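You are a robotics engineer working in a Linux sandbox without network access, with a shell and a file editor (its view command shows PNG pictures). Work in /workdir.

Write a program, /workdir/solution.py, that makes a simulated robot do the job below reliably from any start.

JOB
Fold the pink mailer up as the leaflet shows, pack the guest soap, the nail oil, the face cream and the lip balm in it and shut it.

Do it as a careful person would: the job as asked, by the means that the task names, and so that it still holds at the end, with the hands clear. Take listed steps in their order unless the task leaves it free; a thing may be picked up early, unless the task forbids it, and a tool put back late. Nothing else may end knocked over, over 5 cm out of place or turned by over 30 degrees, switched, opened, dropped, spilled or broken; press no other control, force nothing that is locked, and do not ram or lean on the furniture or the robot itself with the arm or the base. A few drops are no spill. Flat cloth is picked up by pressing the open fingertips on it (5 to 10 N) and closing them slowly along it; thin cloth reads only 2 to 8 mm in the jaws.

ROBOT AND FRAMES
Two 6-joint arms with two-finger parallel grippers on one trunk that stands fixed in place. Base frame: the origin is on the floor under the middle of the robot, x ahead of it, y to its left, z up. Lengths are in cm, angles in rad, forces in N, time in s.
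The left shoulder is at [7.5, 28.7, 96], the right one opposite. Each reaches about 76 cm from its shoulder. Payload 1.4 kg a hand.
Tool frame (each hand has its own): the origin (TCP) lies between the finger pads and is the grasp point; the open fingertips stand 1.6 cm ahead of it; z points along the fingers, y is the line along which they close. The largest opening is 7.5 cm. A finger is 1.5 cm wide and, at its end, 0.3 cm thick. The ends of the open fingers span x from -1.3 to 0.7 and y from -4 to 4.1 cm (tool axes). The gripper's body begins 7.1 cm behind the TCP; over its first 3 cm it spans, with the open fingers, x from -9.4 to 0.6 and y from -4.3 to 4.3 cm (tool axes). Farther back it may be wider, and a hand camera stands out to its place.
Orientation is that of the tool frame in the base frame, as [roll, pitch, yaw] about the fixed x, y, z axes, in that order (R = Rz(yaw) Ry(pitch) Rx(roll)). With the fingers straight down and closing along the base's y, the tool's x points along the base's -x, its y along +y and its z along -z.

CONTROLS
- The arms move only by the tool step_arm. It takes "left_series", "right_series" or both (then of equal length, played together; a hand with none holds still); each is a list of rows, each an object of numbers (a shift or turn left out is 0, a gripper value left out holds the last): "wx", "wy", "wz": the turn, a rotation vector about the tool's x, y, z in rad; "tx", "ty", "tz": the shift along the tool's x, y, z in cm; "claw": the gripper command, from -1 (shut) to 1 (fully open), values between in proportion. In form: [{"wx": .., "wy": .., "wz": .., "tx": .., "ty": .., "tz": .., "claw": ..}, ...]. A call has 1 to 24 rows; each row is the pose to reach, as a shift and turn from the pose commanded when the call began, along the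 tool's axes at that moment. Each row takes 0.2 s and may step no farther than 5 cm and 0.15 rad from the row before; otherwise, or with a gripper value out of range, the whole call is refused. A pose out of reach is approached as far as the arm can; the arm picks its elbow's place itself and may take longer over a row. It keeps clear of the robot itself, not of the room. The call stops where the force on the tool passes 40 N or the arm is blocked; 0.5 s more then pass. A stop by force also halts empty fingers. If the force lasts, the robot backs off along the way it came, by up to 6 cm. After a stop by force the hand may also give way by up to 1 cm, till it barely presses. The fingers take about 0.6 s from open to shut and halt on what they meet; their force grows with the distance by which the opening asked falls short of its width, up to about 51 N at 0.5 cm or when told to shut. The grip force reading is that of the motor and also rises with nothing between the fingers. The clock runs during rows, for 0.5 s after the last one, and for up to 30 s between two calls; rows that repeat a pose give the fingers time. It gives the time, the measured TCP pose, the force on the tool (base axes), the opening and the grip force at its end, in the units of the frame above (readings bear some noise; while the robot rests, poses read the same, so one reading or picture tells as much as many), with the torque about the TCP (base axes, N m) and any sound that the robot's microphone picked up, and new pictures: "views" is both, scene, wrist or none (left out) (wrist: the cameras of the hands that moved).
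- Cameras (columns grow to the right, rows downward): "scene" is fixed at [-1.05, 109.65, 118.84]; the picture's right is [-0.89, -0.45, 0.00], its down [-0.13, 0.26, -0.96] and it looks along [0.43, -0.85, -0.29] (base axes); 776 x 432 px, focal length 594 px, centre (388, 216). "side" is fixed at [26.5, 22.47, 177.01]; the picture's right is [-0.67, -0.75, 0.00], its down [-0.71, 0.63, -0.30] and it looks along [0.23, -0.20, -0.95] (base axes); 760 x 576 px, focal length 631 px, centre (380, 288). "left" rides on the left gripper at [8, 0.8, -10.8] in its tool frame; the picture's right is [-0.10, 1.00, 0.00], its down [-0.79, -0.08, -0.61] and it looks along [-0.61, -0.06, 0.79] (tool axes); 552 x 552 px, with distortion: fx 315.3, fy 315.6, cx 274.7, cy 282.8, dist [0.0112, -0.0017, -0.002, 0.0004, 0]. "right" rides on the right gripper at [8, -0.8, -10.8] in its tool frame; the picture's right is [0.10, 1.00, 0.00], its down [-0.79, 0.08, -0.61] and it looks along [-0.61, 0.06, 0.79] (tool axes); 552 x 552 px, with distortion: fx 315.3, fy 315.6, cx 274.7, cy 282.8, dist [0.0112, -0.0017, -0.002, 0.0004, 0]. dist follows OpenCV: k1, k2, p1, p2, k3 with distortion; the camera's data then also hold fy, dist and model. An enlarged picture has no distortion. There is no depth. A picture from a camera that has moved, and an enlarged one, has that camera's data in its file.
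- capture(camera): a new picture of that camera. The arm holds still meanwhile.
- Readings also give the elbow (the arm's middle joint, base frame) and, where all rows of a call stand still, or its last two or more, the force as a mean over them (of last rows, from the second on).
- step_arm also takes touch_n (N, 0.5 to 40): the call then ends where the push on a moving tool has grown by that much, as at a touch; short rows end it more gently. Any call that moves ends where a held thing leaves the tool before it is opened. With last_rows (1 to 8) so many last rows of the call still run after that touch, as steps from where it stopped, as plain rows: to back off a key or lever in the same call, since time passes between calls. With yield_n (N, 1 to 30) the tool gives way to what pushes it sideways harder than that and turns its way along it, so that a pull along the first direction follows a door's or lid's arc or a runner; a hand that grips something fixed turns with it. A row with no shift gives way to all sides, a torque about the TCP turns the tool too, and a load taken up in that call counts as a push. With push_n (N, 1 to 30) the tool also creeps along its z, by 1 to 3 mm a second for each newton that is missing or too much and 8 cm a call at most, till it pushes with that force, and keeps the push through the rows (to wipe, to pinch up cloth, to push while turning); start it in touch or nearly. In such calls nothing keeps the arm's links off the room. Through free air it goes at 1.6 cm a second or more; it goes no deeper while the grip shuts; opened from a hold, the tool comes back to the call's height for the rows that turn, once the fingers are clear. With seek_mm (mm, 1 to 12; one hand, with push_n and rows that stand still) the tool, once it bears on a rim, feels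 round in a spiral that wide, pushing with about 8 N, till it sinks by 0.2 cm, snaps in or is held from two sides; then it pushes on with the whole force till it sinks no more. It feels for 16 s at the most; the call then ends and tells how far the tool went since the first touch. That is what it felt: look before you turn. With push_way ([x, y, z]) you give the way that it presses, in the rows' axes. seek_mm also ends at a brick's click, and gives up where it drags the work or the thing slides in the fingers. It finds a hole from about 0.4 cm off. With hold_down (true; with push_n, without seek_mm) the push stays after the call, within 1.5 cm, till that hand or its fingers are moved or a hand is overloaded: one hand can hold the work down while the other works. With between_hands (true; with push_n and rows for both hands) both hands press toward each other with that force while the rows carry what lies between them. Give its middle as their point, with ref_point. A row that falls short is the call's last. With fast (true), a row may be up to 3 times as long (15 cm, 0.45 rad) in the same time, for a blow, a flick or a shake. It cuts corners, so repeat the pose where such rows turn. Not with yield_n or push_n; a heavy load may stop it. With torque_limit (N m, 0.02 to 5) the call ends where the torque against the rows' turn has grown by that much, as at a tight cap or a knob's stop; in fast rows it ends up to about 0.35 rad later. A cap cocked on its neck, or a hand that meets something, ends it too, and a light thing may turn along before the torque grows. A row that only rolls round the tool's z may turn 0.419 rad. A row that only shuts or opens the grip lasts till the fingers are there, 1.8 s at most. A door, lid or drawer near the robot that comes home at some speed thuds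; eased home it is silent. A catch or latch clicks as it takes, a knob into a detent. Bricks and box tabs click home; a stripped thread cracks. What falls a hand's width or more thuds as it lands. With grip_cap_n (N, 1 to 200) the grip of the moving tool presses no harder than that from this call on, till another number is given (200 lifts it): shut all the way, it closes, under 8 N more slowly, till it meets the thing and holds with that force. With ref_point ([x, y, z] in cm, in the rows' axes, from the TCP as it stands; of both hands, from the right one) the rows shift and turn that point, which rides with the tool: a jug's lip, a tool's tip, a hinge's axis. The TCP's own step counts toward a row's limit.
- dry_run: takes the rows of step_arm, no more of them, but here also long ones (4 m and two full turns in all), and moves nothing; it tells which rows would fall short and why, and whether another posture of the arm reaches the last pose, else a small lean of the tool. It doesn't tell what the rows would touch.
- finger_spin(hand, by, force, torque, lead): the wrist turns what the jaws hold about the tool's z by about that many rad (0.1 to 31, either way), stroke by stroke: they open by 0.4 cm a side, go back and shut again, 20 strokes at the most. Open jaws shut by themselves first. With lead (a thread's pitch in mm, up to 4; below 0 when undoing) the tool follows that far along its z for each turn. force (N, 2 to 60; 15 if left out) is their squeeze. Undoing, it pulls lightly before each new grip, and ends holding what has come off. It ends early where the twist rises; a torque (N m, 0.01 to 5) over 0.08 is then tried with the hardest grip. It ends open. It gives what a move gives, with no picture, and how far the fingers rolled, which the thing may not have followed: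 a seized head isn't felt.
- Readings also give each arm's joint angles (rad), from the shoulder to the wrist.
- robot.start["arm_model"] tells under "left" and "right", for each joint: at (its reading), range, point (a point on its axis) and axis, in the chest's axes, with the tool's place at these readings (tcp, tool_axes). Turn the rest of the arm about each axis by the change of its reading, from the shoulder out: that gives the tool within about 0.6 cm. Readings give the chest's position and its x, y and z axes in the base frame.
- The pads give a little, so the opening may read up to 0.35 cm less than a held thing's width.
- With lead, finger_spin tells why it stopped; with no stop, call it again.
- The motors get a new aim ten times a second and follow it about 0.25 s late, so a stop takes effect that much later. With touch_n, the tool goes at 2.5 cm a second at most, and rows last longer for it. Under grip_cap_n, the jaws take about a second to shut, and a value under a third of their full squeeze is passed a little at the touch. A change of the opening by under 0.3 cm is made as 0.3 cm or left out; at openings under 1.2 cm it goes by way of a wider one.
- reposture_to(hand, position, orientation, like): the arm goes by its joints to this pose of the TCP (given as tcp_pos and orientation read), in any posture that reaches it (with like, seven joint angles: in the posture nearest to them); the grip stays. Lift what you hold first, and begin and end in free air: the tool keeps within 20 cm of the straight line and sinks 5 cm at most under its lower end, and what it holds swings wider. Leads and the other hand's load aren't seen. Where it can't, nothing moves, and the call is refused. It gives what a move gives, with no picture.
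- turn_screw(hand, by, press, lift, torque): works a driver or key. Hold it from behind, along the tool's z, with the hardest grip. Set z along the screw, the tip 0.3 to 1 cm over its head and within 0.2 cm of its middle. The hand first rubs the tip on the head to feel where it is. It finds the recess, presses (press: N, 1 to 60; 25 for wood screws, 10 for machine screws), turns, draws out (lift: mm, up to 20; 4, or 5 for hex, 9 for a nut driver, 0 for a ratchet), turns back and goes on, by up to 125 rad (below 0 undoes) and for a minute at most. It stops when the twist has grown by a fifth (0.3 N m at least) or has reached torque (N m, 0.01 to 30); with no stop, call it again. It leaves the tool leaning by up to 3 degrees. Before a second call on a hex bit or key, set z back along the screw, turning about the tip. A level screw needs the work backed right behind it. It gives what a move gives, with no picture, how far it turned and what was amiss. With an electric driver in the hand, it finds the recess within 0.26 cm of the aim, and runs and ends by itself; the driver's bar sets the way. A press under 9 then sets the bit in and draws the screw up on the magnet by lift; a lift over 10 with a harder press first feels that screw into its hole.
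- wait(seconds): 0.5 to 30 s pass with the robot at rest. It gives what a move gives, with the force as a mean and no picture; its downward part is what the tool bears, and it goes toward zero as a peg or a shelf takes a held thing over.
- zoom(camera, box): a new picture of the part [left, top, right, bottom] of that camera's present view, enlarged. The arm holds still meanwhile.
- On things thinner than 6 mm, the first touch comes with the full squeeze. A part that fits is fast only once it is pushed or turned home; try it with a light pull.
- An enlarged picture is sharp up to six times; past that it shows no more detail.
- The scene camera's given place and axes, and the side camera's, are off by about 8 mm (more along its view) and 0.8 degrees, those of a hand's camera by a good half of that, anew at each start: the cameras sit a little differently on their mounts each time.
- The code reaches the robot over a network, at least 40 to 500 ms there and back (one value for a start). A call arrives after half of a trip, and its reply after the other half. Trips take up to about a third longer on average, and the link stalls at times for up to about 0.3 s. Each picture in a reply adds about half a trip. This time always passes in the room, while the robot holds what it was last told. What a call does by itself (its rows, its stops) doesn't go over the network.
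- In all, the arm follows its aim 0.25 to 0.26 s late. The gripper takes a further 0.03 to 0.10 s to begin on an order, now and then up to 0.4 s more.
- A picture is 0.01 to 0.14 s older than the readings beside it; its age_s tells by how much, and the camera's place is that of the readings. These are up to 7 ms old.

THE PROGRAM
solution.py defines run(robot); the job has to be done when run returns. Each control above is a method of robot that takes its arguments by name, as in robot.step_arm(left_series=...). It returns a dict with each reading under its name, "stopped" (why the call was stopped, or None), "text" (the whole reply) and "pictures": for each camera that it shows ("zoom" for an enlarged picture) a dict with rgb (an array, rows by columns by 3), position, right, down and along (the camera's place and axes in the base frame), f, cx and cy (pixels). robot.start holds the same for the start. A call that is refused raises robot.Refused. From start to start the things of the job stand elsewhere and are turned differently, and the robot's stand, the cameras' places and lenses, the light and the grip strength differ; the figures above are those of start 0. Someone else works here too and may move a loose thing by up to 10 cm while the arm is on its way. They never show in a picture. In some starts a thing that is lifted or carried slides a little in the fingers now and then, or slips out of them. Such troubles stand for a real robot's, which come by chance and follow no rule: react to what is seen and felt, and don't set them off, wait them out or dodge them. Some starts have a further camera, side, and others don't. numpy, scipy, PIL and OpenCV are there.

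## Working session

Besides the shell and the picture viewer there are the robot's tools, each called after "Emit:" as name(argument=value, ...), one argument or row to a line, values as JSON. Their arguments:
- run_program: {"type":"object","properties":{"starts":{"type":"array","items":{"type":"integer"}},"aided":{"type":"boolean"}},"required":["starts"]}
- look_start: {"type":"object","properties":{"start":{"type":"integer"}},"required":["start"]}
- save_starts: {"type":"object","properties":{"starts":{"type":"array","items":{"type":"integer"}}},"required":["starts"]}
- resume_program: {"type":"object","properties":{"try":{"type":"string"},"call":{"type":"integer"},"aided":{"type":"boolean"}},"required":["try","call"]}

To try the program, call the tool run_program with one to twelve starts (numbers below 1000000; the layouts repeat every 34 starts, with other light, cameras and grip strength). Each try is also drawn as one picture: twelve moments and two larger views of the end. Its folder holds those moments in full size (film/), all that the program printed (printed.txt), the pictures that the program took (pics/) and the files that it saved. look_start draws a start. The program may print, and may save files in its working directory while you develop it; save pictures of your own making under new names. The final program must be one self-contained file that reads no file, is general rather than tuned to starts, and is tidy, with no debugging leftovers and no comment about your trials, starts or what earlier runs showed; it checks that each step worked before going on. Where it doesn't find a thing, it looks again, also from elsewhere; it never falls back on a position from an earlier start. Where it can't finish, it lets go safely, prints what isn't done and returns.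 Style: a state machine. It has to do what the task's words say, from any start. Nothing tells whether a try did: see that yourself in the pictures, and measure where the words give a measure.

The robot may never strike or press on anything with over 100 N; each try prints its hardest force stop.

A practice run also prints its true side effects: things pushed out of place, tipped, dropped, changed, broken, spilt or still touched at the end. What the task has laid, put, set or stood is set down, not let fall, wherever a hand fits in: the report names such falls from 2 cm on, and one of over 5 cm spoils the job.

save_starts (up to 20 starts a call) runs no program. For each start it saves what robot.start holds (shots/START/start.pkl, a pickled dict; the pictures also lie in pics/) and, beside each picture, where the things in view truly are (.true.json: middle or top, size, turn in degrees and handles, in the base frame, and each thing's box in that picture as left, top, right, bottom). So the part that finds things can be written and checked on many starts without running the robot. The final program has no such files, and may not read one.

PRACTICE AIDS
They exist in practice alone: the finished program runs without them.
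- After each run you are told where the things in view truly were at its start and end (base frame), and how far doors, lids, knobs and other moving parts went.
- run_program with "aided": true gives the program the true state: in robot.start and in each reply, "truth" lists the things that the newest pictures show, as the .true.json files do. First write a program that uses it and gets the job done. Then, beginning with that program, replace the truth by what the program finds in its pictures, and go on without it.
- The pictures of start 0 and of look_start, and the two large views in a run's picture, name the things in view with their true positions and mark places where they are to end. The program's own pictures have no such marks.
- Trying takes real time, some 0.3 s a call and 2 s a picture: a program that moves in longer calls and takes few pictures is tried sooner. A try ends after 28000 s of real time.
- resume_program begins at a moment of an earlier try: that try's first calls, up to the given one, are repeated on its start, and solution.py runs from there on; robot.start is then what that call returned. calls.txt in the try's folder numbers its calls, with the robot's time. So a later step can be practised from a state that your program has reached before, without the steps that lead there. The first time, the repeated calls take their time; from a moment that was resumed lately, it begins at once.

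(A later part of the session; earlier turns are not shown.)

```bash
cd /workdir && grep -v 'track\|CHECK\|  fit' runs/037_start18/log.txt | cut -c1-200 | tail -75
```

```text
-- folding_ear ('right front ear', 143, 10)
   plan right -0.39 [-8.1,-13.2,1.5] up[-6,-5,7] cam[-6,8,0] hold [0.0,3.5,0.6] up[0,5,9] cam[1,9,-5] 4.2 call 183
      191 r (49.24 5.50 28.5) front=78 back=75 lfe=85 lbe=82 rfe=143 err [-0.2  0.  -0.1] F [-0.8  0.3  0.4] jaw 0.0
      194 r (49.24 5.50 28.5) front=76 back=75 lfe=85 lbe=82 rfe=85 err [-0.1  0.1 -0.3] F [ 0.3  0.1 -0.2] jaw 0.0
469s  true (48.27 4.88 27.9) front=76 back=75 lfe=85 lbe=82 rfe=85 | est lw=14 
-- folding_ear ('right back ear', 143, 10)
      202 l (49.27 5.50 28.6) front=76 back=75 lfe=85 lbe=82 lw=14 rfe=85 err [0.  0.1 0.1] F [-0.4  0.3  0.6] jaw 0.23
      204 l (54.14 9.27 0.4) front=76 back=71 lfe=85 lbe=81 lw=14 rfe=85 err [-0.2 -0.1 -0.2] F [-0.1  0.3  0.6] jaw 0.23
      206 l (54.13 9.29 0.1) front=76 back=71 lfe=85 lbe=81 lw=14 rfe=85 err [ 0.1 -0.1  0. ] F [-0.4  0.1  0.7] jaw 3.45
      208 l (54.13 9.29 0.1) front=76 back=71 lfe=85 lbe=81 lw=14 rfe=85 err [-0.2  0.1 -0.5] F [-0.2 -0.1  0.7] jaw 3.45
495s  true (53.20 8.62 -0.5) front=76 back=71 lfe=85 lbe=81 lw=14 rfe=85 | est  
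      216 l (54.12 9.28 0.0) front=76 back=71 lfe=85 lbe=81 rfe=85 err [ 0.1 -0.1  0.1] F [-0.5  0.1  0.6] jaw 0.23
      218 l (38.20 24.10 -19.5) front=76 back=69 lfe=85 lbe=81 rfe=85 err [-0.2 -0.  -0.1] F [-0.2  0.   0.7] jaw 0.23
      220 l (38.18 24.10 -19.7) front=76 back=69 lfe=85 lbe=81 rfe=85 err [-0.2 -0.1 -0.2] F [-0.5 -0.1  1.8] jaw 3.5
      222 l (38.19 24.10 -19.6) front=76 back=69 lfe=85 lbe=81 lw=14 rfe=85 err [ 0.  -0.  -0.1] F [-0.6 -0.3  1.7] jaw 3.5
518s  true (37.42 23.60 -20.2) front=76 back=69 lfe=85 lbe=81 lw=14 rfe=85 | est  
      231 l (38.09 24.18 -19.7) front=76 back=69 lfe=85 lbe=81 lw=14 rfe=85 err [-0.   0.  -0.2] F [-1.   0.3  2.4] jaw 0.23
      233 l (36.34 24.19 -8.3) front=74 back=69 lfe=85 lbe=81 lw=14 rfe=85 err [-0.1  0.  -0. ] F [ 0.1 -0.1 -0.3] jaw 0.23
      235 l (36.30 24.19 -8.1) front=74 back=70 lfe=85 lbe=81 lw=14 rfe=85 err [-0.1  0.  -0.1] F [-0.4  0.2  1.4] jaw 3.5
      237 l (36.30 24.19 -8.1) front=74 back=70 lfe=85 lbe=81 lw=14 rfe=85 err [-0.1 -0.  -0.1] F [-0.1 -0.   0.3] jaw 3.5
540s  true (35.52 23.71 -8.7) front=74 back=70 lfe=85 lbe=81 lw=14 rfe=85 | est rw=-3 
   plan right -0.27 [8.2,-13.2,1.3] up[3,-8,6] cam[-8,-5,-2] hold [0.7,1.6,0.5] up[-1,3,9] cam[-2,9,-4] 3.7 call 242
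      249 r (36.32 24.20 -8.1) front=74 back=70 lfe=85 lbe=81 rfe=85 rbe=144 err [ 0.2 -0.1 -0.1] F [0.6 0.1 0.5] jaw 0.0
      252 r (36.34 24.20 -8.3) front=74 back=70 lfe=85 lbe=81 rfe=85 rbe=86 err [-0.   0.  -0.1] F [ 0.   0.5 -0.4] jaw 0.0
580s  true (35.57 23.71 -8.9) front=74 back=70 lfe=85 lbe=81 rfe=85 rbe=86 | est lw=14 rw=-3 
-- tilting ('left', 60)
   plan left -0.59 [-6.5,-4.9,3.1] up[-3,-2,9] cam[1,-10,-2] call 255
      261 l (36.09 24.24 -7.8) front=74 back=70 lfe=85 rfe=85 rbe=86 err [-0.   0.  -0.1] F [-1.   0.1  2.7] jaw 0.23
      263 l (36.90 29.04 -8.5) front=73 back=70 lfe=85 lo=57 rfe=85 rbe=86 err [ 0.1  0.2 -0.1] F [ 0.3 -1.  -0.2] jaw 0.23
      266 l (35.96 24.56 -7.7) front=74 back=70 lfe=85 rfe=85 rbe=86 err [ 0.1  0.1 -0. ] F [-0.4 -0.3  0.6] jaw 3.54
      268 l (35.96 24.56 -7.7) front=74 back=70 lfe=85 rfe=85 rbe=86 err [-0.   0.1  0. ] F [ 0.5 -0.2 -1.2] jaw 3.54
616s  true (35.20 24.08 -8.4) front=74 back=70 lfe=85 rfe=85 rbe=86 | est lbe=84 lo=29 lw=13 
-- tilting ('right', 60)
   plan left -0.41 [-6.5,-0.2,3.1] up[-3,-1,10] cam[0,10,1] call 271
      274 l (35.70 24.60 -8.1) front=74 back=70 lfe=85 lbe=81 lo=29 rfe=85 rbe=86 err [-0.1  0.2 -0.2] F [-2.  -1.7  4.9] jaw 0.23
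      276 l (35.16 19.72 -8.1) front=75 back=70 lfe=85 lbe=81 lo=29 rfe=84 rbe=85 ro=57 err [ 0.  -0.   0.2] F [ 0.2  0.5 -0.2] jaw 0.23
      279 l (35.70 24.48 -8.0) front=74 back=70 lfe=85 lbe=81 lo=28 rfe=84 rbe=85 ro=29 err [-0.   0.1 -0. ] F [-0.9 -0.6  1.7] jaw 3.52
      281 l (35.70 24.48 -8.0) front=74 back=70 lfe=85 lbe=81 lo=28 rfe=84 rbe=85 ro=29 err [-0.   0.1 -0. ] F [-0.2 -0.2  0.5] jaw 3.52
641s  true (34.93 24.00 -8.7) front=74 back=70 lfe=85 lbe=81 lo=28 rfe=84 rbe=85 ro=29 | est lw=14 
-- raising_front (96, 1)
   plan right -0.51 [-7.1,-6.6,5.1] up[-2,-5,9] cam[1,-9,-4] hold [0.5,5.0,0.5] up[-1,4,9] cam[-2,9,-4] 2.2 call 284
      289 r (35.70 24.48 -8.0) front=91 back=70 lfe=85 lbe=81 lo=28 rfe=85 rbe=85 ro=29 err [-0.2 -0.3 -0.2] F [ 1.7  0.7 -1.4] jaw 2.55
      292 r (35.70 24.48 -8.0) front=77 back=70 lfe=85 lbe=81 lo=28 rfe=85 ro=29 err [ 0.  -0.2 -0.4] F [-0.1 -0.1  0.4] jaw 2.53
662s  true (34.93 24.00 -8.7) front=77 back=70 lfe=85 lbe=81 lo=28 rfe=85 ro=29 | est lw=14 rbe=84 
-- raising_back (96, 1)
   plan left -0.49 [12.6,11.6,11.4] up[-2,0,10] cam[0,-10,0] hold [0.2,-3.3,0.7] up[-7,-2,7] cam[-7,-2,-7] 2.6 call 295
      302 l (35.70 24.48 -8.0) front=77 back=91 lid=12 lbe=80 lw=27 rfe=85 rbe=85 ro=29 err [ 0.9  0.4 -0.1] F [-2.3 -0.3  1. ] jaw 2.48
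      305 l (35.70 24.48 -8.0) front=77 back=83 lw=14 rfe=85 rbe=85 ro=29 err [-0.2  0.  -0.5] F [-0.   0.1  1.2] jaw 2.51
691s  true (34.93 24.01 -8.7) front=77 back=83 lw=14 rfe=85 rbe=85 ro=29 | est lfe=85 lbe=82 lo=24 
-- rolling_side ('left',)
   plan left -0.68 [-0.6,22.3,3.8] up[-4,4,8] cam[-9,-2,-4] hold [0.2,-4.6,0.6] up[0,-4,9] cam[1,-9,-4] 2.9 call 308
      316 l (35.70 24.48 -8.0) front=78 back=80 lfe=98 lbe=94 lo=91 lt=64 li=21 rfe=85 rbe=85 ro=29 err [-0.1 -0.2 -0.2] F [-1.1  0.4 -0.1] jaw 5.01
      318 l (35.70 24.48 -8.0) front=78 back=81 lfe=96 lbe=93 lo=90 lt=68 li=42 rfe=85 rbe=85 ro=29 err [-0.1 -0.  -0.1] F [-0.6  1.2 -1.2] jaw 5.01
      320 l (35.70 24.48 -8.0) front=78 back=81 lfe=92 lbe=90 lo=89 lt=63 li=71 rfe=85 rbe=85 ro=29 err [-0.1  0.2 -0.1] F [-0.7  1.5 -0.5] jaw 5.01
      322 l (35.70 24.48 -8.0) front=78 back=81 lfe=89 lbe=89 lo=88 lt=60 li=88 rfe=85 rbe=85 ro=29 err [0.  0.2 0.1] F [ 0.9  2.6 -3.4] jaw 5.01
      324 l (35.70 24.48 -8.0) front=79 back=81 lfe=89 lbe=89 lo=89 lt=57 li=97 rfe=85 rbe=85 ro=29 err [ 0.1 -0.3  0.2] F [ 0.6  2.9 -2.6] jaw 2.76
      326 l (35.70 24.48 -8.0) front=79 back=81 lfe=90 lbe=89 lo=90 lt=56 li=111 rfe=85 rbe=85 ro=29 err [ 0.1 -0.4  0.4] F [ 1.8  3.4 -5.3] jaw 1.66
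      328 l (35.70 24.46 -8.2) front=80 back=81 lfe=90 lbe=90 lo=90 lt=57 li=121 rfe=85 rbe=85 ro=29 err [ 0.1 -0.   0.4] F [ 1.8  0.9 -4.9] jaw 0.92
      331 l (35.70 24.46 -8.2) front=81 back=81 lfe=89 lbe=89 lo=89 lt=51 li=104 rfe=85 rbe=85 ro=29 err [ 0.2 -0.2  0.4] F [ 1.2  0.9 -4. ] jaw 4.0
      333 l (35.70 24.48 -8.0) front=81 back=81 lfe=85 lo=51 lt=34 li=68 lw=14 rfe=85 rbe=85 ro=29 err [-0.1 -0.2 -0.2] F [-0.6  0.5  1. ] jaw 4.0
732s  true (34.93 24.00 -8.7) front=81 back=81 lfe=85 lo=51 lt=34 li=68 lw=14 rfe=85 rbe=85 ro=29 | est lbe=82 
-- rolling_side ('right',)
      342 l (35.53 24.46 -8.8) front=81 back=81 lfe=85 li=68 rfe=85 rbe=85 ro=29 err [-0.1  0.  -0.1] F [-0.6 -0.3  1.8] jaw 0.23
      344 l (35.20 19.90 9.2) front=79 back=80 lfe=85 li=67 rfe=85 rbe=85 ro=29 err [-0.1  0.1 -0.1] F [ 0.  -0.   0.7] jaw 0.23
      346 l (35.17 19.90 9.3) front=79 back=80 lfe=85 li=67 rfe=85 rbe=85 ro=28 err [ 0.1 -0.1 -0. ] F [-0.   0.2 -0.1] jaw 3.45
      348 l (35.17 19.90 9.3) front=79 back=80 lfe=85 li=67 rfe=85 rbe=85 ro=28 err [-0.1  0.1 -0.1] F [ 0.1  0.  -0.3] jaw 3.45
765s  true (34.35 19.43 8.7) front=79 back=80 lfe=85 li=67 rfe=85 rbe=85 ro=28 | est tuck=-4 lbe=82 lo=51 lt=31 lw=15 
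   plan right -1.58 [-0.6,-21.4,5.0] up[-4,-6,7] cam[-9,2,-3] hold [-1.3,2.8,0.6] up[0,5,9] cam[-1,9,-5] 2.2 call 353
      359 r (35.18 19.91 9.5) front=79 lfe=85 lbe=82 lo=51 li=67 rfe=98 rbe=98 ro=92 rt=65 ri=15 err [-0.  -0.1 -0. ] F [ 0.2 -0.  -2.3] jaw 5.06
      361 r (35.18 19.91 9.5) front=80 lfe=85 lbe=82 lo=51 li=67 rfe=96 rbe=95 ro=90 rt=72 ri=39 err [-0.  -0.2 -0.2] F [-0.1 -1.  -1.9] jaw 5.06
      363 r (35.18 19.91 9.5) front=80 lfe=85 lbe=82 lo=51 li=67 rfe=92 rbe=92 ro=89 rt=68 ri=65 err [ 0.1 -0.6 -0.2] F [-0.  -1.6 -2. ] jaw 5.06
      365 r (35.18 19.91 9.5) front=80 lfe=85 lbe=82 lo=51 li=67 rfe=89 rbe=89 ro=88 rt=66 ri=86 err [-0.  -0.4  0. ] F [ 0.  -1.8 -2. ] jaw 5.06
      367 r (35.18 19.91 9.5) front=80 lfe=85 lbe=82 lo=51 li=67 rfe=89 rbe=89 ro=88 rt=63 ri=91 err [0.3 0.  0.2] F [ 0.1 -2.  -1. ] jaw 2.83
TROUBLE a move was cut short: stopped in row 3 (right hand): the held thing left the tool; the commanded pose is now the measured one
819s  true (33.74 19.27 6.3) front=81 back=80 lfe=85 lbe=81 lo=47 li=67 rfe=85 ro=50 rt=36 ri=61 | est lt=32 lw=17 rbe=87 
```

```bash
cd /workdir && cat src/f_strokes.py
```

```text
# ---------------------------------------------------------------- strokes

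def hand_pose(at, heading=0, lean=0, pitch=0, twist=0, outer=0):
    """The tool poses that put the fingertips at a point; angles are in degrees.

    The heading (from v) tells which way is outward. The hand leans that way, pitches in the plane of its
    fingers and twists about its own axis. The point lies `outer` cm outward of the middle between the tips.
    """
    corner = 0.6 * np.abs(np.sin(pitch * DEG))
    return (shift(*np.transpose(at)) @ turn(EZ, heading * DEG) @ turn(EX, -lean * DEG) @ shift(0, -outer, corner)
            @ turn(EY, pitch * DEG) @ shift(z=TIP) @ turn(EZ, twist * DEG) @ DOWN)


def spot(u, v, z):
    return np.column_stack(np.broadcast_arrays(u, v, z))


def steps(first, last, most):
    """Evenly spaced values after the first, up to the last."""
    return np.linspace(first, last, int(np.ceil(abs(last - first) / most)) + 1)[1:]


def heading_of(direction):
    return np.arctan2(-direction[0], direction[1]) / DEG


def rest_angle(angle, dwell=0.0):
    """Where a crease springs back to after it was held at an angle for so long."""
    return (0.66 - 0.12 * np.exp(-dwell / 7)) * (angle - 12)


def effort(rest, angle):
    """The share of its full moment with which a crease that rests at one angle resists being held at another."""
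    return np.clip((angle - rest) / (12 + 0.6 * rest), -1, 1)


def card_gaps(mailer, poses, openings, touched=(), behind=0.0):
    """How far hands stay from the card, but for fingertips on the touched panels; gaps near the tips count for more."""
    back, radii = BEHIND_TIP[:len(HAND_BALLS)], HAND_BALLS[:, 3]
    balls = hand_balls(mailer.pose @ poses, openings)
    distance = np.minimum(mailer.distance(balls, [name for name in NAMES if name not in touched]),
                          np.where(back > behind, mailer.distance(balls, touched), np.inf))
    return ((distance - radii) * np.clip(7 / back, 1, 3)).min(-1)


@dataclasses.dataclass
class Key:
    """A moment of a stroke: the mailer's shape, and pose, opening and push for each of the stroke's ways."""
    shape: Mailer
    pose: np.ndarray = None
    opening: np.ndarray = 0.0
    force: np.ndarray = 0.0
    touched: tuple = ()
    behind: float = 4.5
    pace: float = 1.0
    dwell: float = 0.0
    held: bool = True


class Stroke:
    """Many ways for a hand to make one stroke on the mailer, while the other hand may hold it down."""

    def __init__(self, mailer, random, count, **first):
        self.mailer, self.random, self.count = mailer, random, count
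        self.hold_area = ((-11, -21), (22, 21))
        self.latest, self.keys = Key(mailer, **first), []
        self.gaps, self.costs = np.full(count, 9.0), np.zeros(count)

    def between(self, low, high):
        return self.random.uniform(low, high, self.count)

    def either(self, *values):
        return self.random.choice(values, self.count)

    def add(self, **changes):
        key = self.latest = dataclasses.replace(self.latest, **{'dwell': 0.0, **changes})
        key.opening, key.force = np.broadcast_to(key.opening, self.count), np.broadcast_to(key.force, (self.count, 3))
        self.keys.append(key)
        clear = self.gaps > 0
        gaps = card_gaps(key.shape, key.pose[clear], key.opening[clear], key.touched, key.behind)
        self.gaps[clear] = np.minimum(self.gaps[clear], gaps)

    def leg(self, way, k):
        """The poses, openings and forces of the rows that lead to key k."""
        last, key = self.keys[k - 1:k + 1]
        begin, end = last.pose[way] @ shift(z=TIP), key.pose[way] @ shift(z=TIP)
        move = as_six(inv(begin) @ end)
        size = max(np.linalg.norm(move[:3]), np.linalg.norm(move[3:]) / 0.1, abs(key.opening[way] - last.opening[way]) / 1.2,
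                   np.linalg.norm(key.force[way] - last.force[way]) / 2.5, 0.01)
        count = [np.ceil(size / key.pace)]
        return (np.array([begin @ nudge(six) @ shift(z=-TIP) for six in subdivided([0 * move, move], count)]),
                subdivided([last.opening[way], key.opening[way]], count), subdivided([last.force[way], key.force[way]], count))


class Hook(Stroke):
    """The pad of the outer finger catches the edge of a panel and takes it along as a level crease folds."""

    def aim(self, crease, panel, edge, leans, pitches=(-50, 50), lying='base'):
        self.crease, self.panel, self.edge, self.lying = crease, panel, edge, lying
        self.away = np.cross(EZ, CREASE_AXIS[NAMES.index(panel)])
        self.lean, self.pitch, self.twist = self.between(*leans), self.between(*pitches), self.either(0, 180)
        self.costs += np.abs(self.pitch) / pitches[1] / 3

    def move(self, angle, depth, push=0.0, squeeze=None, down=0.0, gap=0.0, raised=0.0, **changes):
        """The edge lies so deep on the pad, which pushes across the card, squeezes along it and presses down."""
        shape = self.mailer.changed({self.crease: angle}, lying=self.lying)
        opening = np.interp(angle, [15, 50], [WIDE, 2.5])
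        frame = shape.frame(self.panel)
        along, normal = frame[:3, :3] @ self.away, frame[:3, 2]
        rise = np.arctan2(along[2], along @ self.away)
        slope = np.maximum((90 - self.lean) * DEG, rise)[:, None]
        tip = (apply(frame, self.edge) - depth * (np.cos(slope) * self.away + np.sin(slope) * EZ)
               - CARD / 2 * normal + gap * self.away + raised * EZ)
        lever = ((self.edge - CREASE_AT[NAMES.index(self.crease)]) @ self.away)[:, None] - depth * (slope == rise)
        push = push * CREASE_MOMENT[self.crease] / lever
        if squeeze is None:
            squeeze = push * np.tan(np.maximum(slope - rise + np.interp(angle, [60, 90, 125, 150], [-15, 30, 30, 15]) * DEG, 0))
        self.add(shape=shape, pose=hand_pose(tip, heading_of(self.away), self.lean, self.pitch, self.twist, opening / 2),
                 opening=opening, force=push * normal - squeeze * along - down * EZ, **changes)

    def fold(self, angle, depth, dwell):
        """Folds the crease to an angle, and goes back with it till it is at rest."""
        start = self.mailer[self.crease]
        rest = max(rest_angle(angle, dwell), start)
        self.move(start, depth, gap=depth, raised=depth + 2)
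        self.move(start, depth, gap=depth)
        for now in np.r_[start, steps(start, angle, 17)]:
            self.move(now, depth, effort(start, now), pace=0.7, dwell=dwell * (now == angle))
        for now in steps(angle, rest, 25):
            self.move(now, depth, effort(rest, now), pace=1.0)
        self.move(rest, depth, gap=2.0)
        self.move(rest, depth, gap=2.5, raised=depth + 2.5, pace=1.5)
        return self


def front_edge(stroke):
    return spot(-11.43, stroke.between(2.8, 7.3) * stroke.either(-1, 1), 0)


def turning_page(mailer, random):
    """With the lid held down, the front is lifted like a page, which breaks the back crease.

    The fingers then take the front wall and set it down upright, which breaks its crease too.
    """
    stroke = Hook(mailer, random, 1200, touched=('front', 'base'))
    stroke.aim('back', 'front', front_edge(stroke), (6, 12), (-35, 35), 'back')
    stroke.hold_area = ((8, -12), (14, 12))

    def grip(back, front, opening=0.0, outer=0.0, lying='back', **changes):
        shape = mailer.changed({'back': back, 'front': front}, lying=lying)
        pose = hand_pose(stroke.edge + 2.8 * EX, heading_of(-EX), 90, stroke.pitch, stroke.twist, outer)
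        stroke.add(shape=shape, pose=shape.frame('front') @ pose, opening=opening, **changes)

    start = max(mailer['back'], 9)
    if mailer['back'] < 7:
        stroke.move(0, 0, gap=0.35, raised=2.5)
        stroke.move(0, 0, gap=0.35, pace=0.7)
        stroke.move(0, 0, gap=0.35, down=2.5)
        stroke.move(0, 0, squeeze=2.5, down=2.5, pace=0.4)
        stroke.move(0, 0, squeeze=7, down=5.5, pace=0.8, dwell=0.1)
        stroke.move(0, 0, squeeze=7, pace=1.5)
        stroke.move(12, 0, 1, squeeze=7)
        stroke.move(32, 0, 1, squeeze=6.5, dwell=0.1)
        stroke.move(12, 0, squeeze=1)
        stroke.move(12, 0, gap=1.2)
    else:
        stroke.move(start, 2, gap=1.5, raised=4.5)
    stroke.move(start, 2, gap=1.2, pace=0.8)
    stroke.move(start, 2, squeeze=1.5)
    for now in steps(start, 62, 15):
        stroke.move(now, 2, effort(start, now), dwell=0.1 * (now == 62))
    grip(78, 0, 2.5, 1.1, behind=6, force=[2, 0, 0])
    grip(78, 0, dwell=5)
    grip(58, 30, force=0.0)
    grip(35, 55)
    grip(0, 90, held=False)
    grip(35, 110, lying='base', dwell=6)
    grip(35, 80, lying='base')
    stroke.add(shape=mailer.changed({'back': 35, 'front': 60}), opening=4.5)
    stroke.add(pose=stroke.latest.pose @ shift(z=-5))
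    return stroke


def raising_front(mailer, random, angle, dwell):
    stroke = Hook(mailer, random, 600, touched=('front',))
    stroke.aim('front', 'front', front_edge(stroke), (45 - min(mailer['front'], 60), 30))
    return stroke.fold(angle, 1.2, dwell)


def raising_back(mailer, random, angle, dwell):
    """The back wall is folded by way of a wing of the lid, whose creases are still stiff."""
    stroke = Hook(mailer, random, 3000, touched=('left wing', 'right wing'))
    share = stroke.between(0.45, 0.7)
    edge = spot(21.65 - 1.72 * share, stroke.either(-1, 1) * (8.2 + 4.87 * share), 0)
    stroke.aim('back', 'lid', edge, (25 - min(mailer['back'], 60), 45))
    return stroke.fold(angle, 2.4, dwell)


class Pinch(Stroke):
    """The fingers take a panel by its faces and move with it."""

    def take(self, panel, at, away, pitches, depth, opening=3.5):
        self.panel, self.away, self.depth = panel, away, depth
        self.pitch = self.between(*pitches)
        self.grip = hand_pose(at - depth * away, heading_of(away), 90, self.pitch, self.either(0, 180))
        self.move(self.mailer, depth + 2.5, opening=opening, touched=(panel,), behind=depth + 3)
        self.move(self.mailer)
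        self.add(opening=0.0, dwell=0.4)

    def move(self, shape, drawn=0.0, **changes):
        self.add(shape=shape, pose=shape.frame(self.panel) @ shift(*drawn * self.away) @ self.grip, **changes)

    def leave(self):
        self.add(opening=self.keys[0].opening, force=0.0, dwell=0.2, pace=1.0)
        self.move(self.latest.shape, self.depth + 2.5)
        return self


def taking_front(mailer, random, count=100):
    stroke = Pinch(mailer, random, count, held=False)
    stroke.take('front', spot(-11.43, stroke.between(-6, 6), 0), -EX, (-50, 50), 2.8)
    stroke.costs += np.abs(stroke.pitch) / 150
    return stroke


def tilting(mailer, random, side, angle):
    """The mailer is tilted onto a side flap, which the table so bends up."""
    stroke, name = taking_front(mailer, random, 500), f'{side} outer'
    rest = rest_angle(angle, 5)
    for now in np.r_[steps(0, angle, 15), steps(angle, 0, 15)]:
        stroke.move(mailer.changed({name: now}, lying=name), dwell=5 * (now == angle))
    stroke.latest.shape = mailer.changed({name: rest})
    return stroke.leave()


def folding_ear(mailer, random, name, angle, dwell):
    return pushing(mailer, random, name, 4.2, (6.8, 7.7) if 'back' in name else (-7.7, -6.8), angle, dwell)


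def pushing(mailer, random, name, radius, along, angle, dwell):
    """The tip of the shut fingers pushes a panel to an angle and lets it spring back."""
    stroke = Stroke(mailer, random, 30000, touched=(name,), behind=1.5)
    along, start = stroke.between(*along), mailer[name]
    way = np.sign(angle - start)
    rest = max(rest_angle(angle, dwell), start) if way > 0 else start
    first = np.array([stroke.between(-80, 80), stroke.between(-80, 80), stroke.between(-180, 180)])
    change = random.normal(0, abs(angle - start) / 4, first.shape)
    stroke.costs += np.linalg.norm(change, axis=0) / 400

    def move(now, push=0.0, gap=0.0, drawn=0.0, **changes):
        lean, pitch, twist = first + change * (now - start) / (angle - start)
        pose = turn(EX, -lean * DEG) @ turn(EY, pitch * DEG) @ turn(EZ, twist * DEG)
        middle = mailer.by_crease(name, along, radius, now, -CARD / 2)
        normal = (mailer.by_crease(name, along, radius, now, way - CARD / 2) - middle)[0]
        offset = gap + CARD / 2 + np.abs(normal @ pose[:, :3, :3]) @ [0.6, 0.3, 0]
        stroke.add(shape=mailer.changed({name: now}), **changes,
                   force=-normal * abs(push) * CREASE_MOMENT[name] / radius,
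                   pose=shift(*(middle + np.outer(offset, normal)).T) @ pose @ shift(z=TIP + drawn) @ DOWN)

    move(start, gap=1.2, drawn=5)
    move(start, gap=1.2)
    for now in np.r_[start, steps(start, angle, 20)]:
        move(now, effort(start, now), pace=0.6, dwell=dwell * (now == angle))
    for now in steps(angle, rest, 25):
        move(now, effort(rest, now), pace=0.7)
    move(rest, gap=1.2)
    move(rest, gap=1.2, drawn=5, pace=1.2)
    return stroke


def rolling_side(mailer, random, side):
    """The inner finger pushes a side flap up and over the ears, then both fingers close on the double wall."""
    names, s = [f'{side} {part}' for part in ('outer', 'top', 'inner')], SIDE[side]
    stroke = Stroke(mailer, random, 600, touched=names)
    stroke.hold_area = ((-5, -7.5), (5, 7.5))
    u, pitch, twist, slant = stroke.between(-1, 1.5), stroke.between(-45, 45), stroke.either(0, 180), stroke.between(15, 40)

    def move(angles, push, opening=5.0, offset=0j, **changes):
        shape, rise = mailer.changed(zip(names, angles)), sum(angles)
        lean = slant * np.interp(rise, [100, 220], [1, 0])
        edge = shape.frame(names[2]) @ [0, s * 21.37, -CARD / 2, 1]
        tip = complex(s * edge[1], edge[2]) + offset - 1.3 * np.exp(1j * np.maximum(90 - lean, rise) * DEG)
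        force = 1j * push * np.exp(1j * rise * DEG)
        pose = hand_pose(spot(u, s * tip.real, tip.imag), heading_of(s * EY), lean, pitch, twist, -opening / 2 - np.interp(rise, [150, 190], [0.3, 0]))
        stroke.add(shape=shape, pose=pose, opening=opening, force=[0, s * force.real, force.imag], **changes)

    start = np.array([mailer[name] for name in names])
    move(start, 0, 0, 2.5 + 3.5j)
    move(start, 0, 0, 2.0)
    for now in np.r_[start[0], steps(start[0], 90, 15)]:
        move((now, *start[1:] + 5 * (now > start[0])), 0.8, np.interp(now, [45, 90], [0, 5]), pace=0.8)
    move((93, 22, 8), 1.6, pace=0.5)
    move((92, 45, 12), 1.8)
    move((88, 70, 18), 2.2)
    move((87, 78, 35), 2.6)
    move((88, 78, 55), 3)
    move((90, 80, 70), 3)
    move((90, 82, 80), 2, 2.8)
    move((90, 90, 90), 2, 1.5, touched=[name for name in NAMES if side in name])
    move((90, 90, 90), 0, 0.9, dwell=2)
    move((90, 90, 90), 0, 4.0, -1.5, pace=1.0)
    move((90, 90, 90), 0, 4.0, -1.5 + 7j)
    return stroke
```

```bash
cd /workdir && grep -v 'track\|CHECK\|  fit' runs/037_start18/log.txt | cut -c1-170 | head -42; echo; grep -v 'track\|CHECK\|  fit' runs/037_start4/log.txt | cut -c1-170 | tail -22
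```

```text
true (33.60 25.70 9.2) est (32.85 25.25 8.6) edge 20.0
-- turning_page ()
   plan left -0.45 [-8.1,-5.8,0.7] up[-2,0,10] cam[0,10,0] hold [12.3,-10.4,0.8] up[-1,-7,7] cam[-1,-7,-8] 4.8 call 44
      49 l (33.60 25.70 9.2)  err [ 0.4  0.  -0. ] F [ 6.  -0.5 -3.7] jaw 7.5
      51 l (33.77 25.91 8.2)  err [ 2.3 -1.2  0.8] F [ 2.   0.6 -0.4] jaw 5.04
TROUBLE the left hand has lost the card
105s  true (33.01 25.45 7.6)  | est  
-- turning_page ()
   plan left -0.50 [-8.1,-5.4,0.6] up[-1,1,10] cam[0,10,-1] hold [13.9,-10.8,0.7] up[-2,-7,7] cam[-1,-7,-7] 4.7 call 56
      61 l (33.84 25.91 8.3)  err [ 0.5  0.1 -0. ] F [ 5.5 -0.7 -2.6] jaw 7.5
      63 l (33.90 26.01 8.1)  err [ 2.9 -1.4  0.8] F [ 1.4  0.7 -0.3] jaw 5.01
TROUBLE the left hand has lost the card
125s  true (33.14 25.55 7.5)  | est  
-- turning_page ()
   plan left -0.77 [-8.1,-5.9,0.5] up[-1,1,10] cam[0,10,-1] hold [11.2,-9.9,0.8] up[0,-8,6] cam[0,-6,-8] 6.0 call 68
      73 l (33.98 26.01 7.8)  err [ 0.4  0.2 -0.1] F [ 5.7 -0.6 -2.4] jaw 7.5
      75 l (34.80 26.14 7.5) front=7 back=29 err [ 0.4  0.2 -0.2] F [ 4.6 -0.4  1.3] jaw 5.11
      78 l (36.36 26.49 6.4) front=7 back=52 ro=4 err [-1.5  0.2 -0.2] F [ 3.7  0.3 -0.4] jaw 2.67
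      80 l (38.31 26.77 6.0) front=6 back=73 rbe=-2 ro=3 err [-0.4  0.3 -0. ] F [ 3.  -0.3 -1. ] jaw 0.25
      82 l (38.34 26.77 5.9) front=7 back=73 rbe=-2 ro=3 err [-0.8  0.3 -0. ] F [ 3.6 -0.3 -1.2] jaw 0.25
      85 l (35.36 26.32 6.5) front=49 back=38 err [0.4 0.1 0.6] F [-0.1 -0.4 -4.1] jaw 0.25
      89 l (34.28 26.36 7.7) front=108 back=35 err [0.4 0.2 0.2] F [-0.8 -0.7 -1.4] jaw 0.25
      92 l (34.44 26.44 8.9) front=62 back=35 err [-0.1  0.1 -0.1] F [ 0.  -0.1  0.3] jaw 4.51
182s  true (33.69 25.98 8.2) front=62 back=35 | est  
-- raising_front (150, 20)
   plan left -0.20 [-8.6,6.1,3.8] up[1,0,10] cam[0,-10,0] hold [0.4,-13.9,0.7] up[4,-6,7] cam[4,-6,-7] 6.5 call 95
      102 l (34.43 26.44 8.6) front=136 err [-0.7  0.1  0.2] F [ 2.  -0.5 -5.8] jaw 2.53
      104 l (34.43 26.44 8.6) front=138 lfe=-3 rfe=-4 err [-0.8  0.1  0.4] F [ 2.2 -0.7 -7.5] jaw 2.53
      107 l (34.46 26.43 8.3) front=82 err [-0.2  0.1  0. ] F [ 0.1 -0.4 -1.2] jaw 2.51
231s  true (33.71 25.97 7.7) front=82 | est back=35 
-- raising_back (152, 20)
   plan left -0.34 [18.1,10.5,6.5] up[0,0,10] cam[0,-10,0] hold [0.7,-19.7,0.6] up[1,-5,8] cam[1,-8,-5] 6.1 call 110
      118 l (34.17 26.40 9.6) lid=11 lw=26 rbe=-5 err [0.3 0.  0.3] F [ 0.1 -0.5 -4.8] jaw 2.62
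      120 l (34.17 26.40 9.6) lid=11 lw=29 rbe=-8 err [ 0.1 -0.   0.4] F [ 0.1 -0.3 -5.6] jaw 2.65
      123 l (34.20 26.40 9.0) lw=14 err [-0.1 -0.1 -0.2] F [0.  0.4 0.8] jaw 2.46
284s  true (33.45 25.94 8.4) lw=14 | est front=80 back=87 
-- folding_ear ('left front ear', 143, 10)
      131 l (34.06 26.40 9.0) front=80 back=82 err [-0.1  0.4 -0.1] F [-1.  -1.3  2.6] jaw 0.23
      133 l (47.20 19.54 9.3) front=78 back=81 err [-0.2  0.3 -0. ] F [ 0.1 -0.2 -0.3] jaw 0.23
      135 l (47.14 19.54 8.9) front=78 back=80 err [-0.   0.1 -0.1] F [-0.2  0.  -0.1] jaw 3.47
      137 l (47.14 19.53 8.9) front=78 back=80 err [-0.   0.3 -0.3] F [-0.4 -0.3  0.4] jaw 3.47
316s  true (46.32 18.93 8.3) front=78 back=80 | est lw=13 

TROUBLE the left hand has lost the card
129s  true (41.38 14.73 -5.0)  | est  
-- turning_page ()
   plan left -0.58 [-8.1,-4.6,0.5] up[-1,0,10] cam[0,10,0] hold [12.6,-11.7,0.5] up[1,-4,9] cam[-2,9,4] 5.8 call 68
      74 l (42.40 14.70 -5.0)  err [ 0.3  0.2 -0. ] F [ 6.2 -0.6 -4.2] jaw 7.5
      76 l (43.30 14.70 -5.6) front=6 back=21 lid=7 rbe=-3 err [ 0.1  0.3 -0.4] F [ 5.2 -0.4  0.4] jaw 5.09
      79 l (45.23 14.74 -6.3) front=6 back=50 lid=5 err [-1.1  0.2  0. ] F [2.9 0.1 0.5] jaw 2.45
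      81 l (47.26 14.49 -6.3) back=76 err [0.3 0.  0.1] F [ 1.8 -0.1 -0.5] jaw 0.23
      84 l (44.14 14.79 -6.5) front=46 back=40 err [0.7 0.  0.7] F [-0.6 -0.2 -3. ] jaw 0.23
      88 l (43.02 15.10 -5.2) front=106 back=35 err [0.4 0.1 0.3] F [-0.7 -0.4 -1. ] jaw 0.23
      91 l (43.10 15.08 -4.4) front=61 back=34 err [-0.1  0.  -0. ] F [ 0.4  0.  -1. ] jaw 4.51
194s  true (42.08 15.11 -4.4) front=61 back=34 | est  
-- raising_front (150, 20)
   plan left -0.14 [-8.2,4.3,4.5] up[-4,0,9] cam[0,10,0] hold [1.9,-12.4,0.6] up[4,-4,8] cam[6,-6,-5] 7.0 call 94
      99 l (43.71 15.23 -6.8) front=73 err [-3.2  0.7 -2.1] F [ 2.1 -0.4  0.3] jaw 2.52
TROUBLE the left hand has lost the card
216s  true (42.68 15.25 -6.9) front=61 back=34 | est lbe=3 
-- raising_front (150, 20)
   plan left -0.16 [-8.5,4.0,4.0] up[-1,0,10] cam[0,-10,0] hold [2.2,-12.9,0.6] up[4,-4,8] cam[6,-6,-6] 6.4 call 104
      110 l (43.78 15.22 -7.1) front=93 back=34 err [-3.6  0.2 -1.4] F [ 3.6  0.2 -1.6] jaw 2.53
TROUBLE the left hand has lost the card
240s  true (42.78 15.27 -7.5) front=61 back=34 | est  
```

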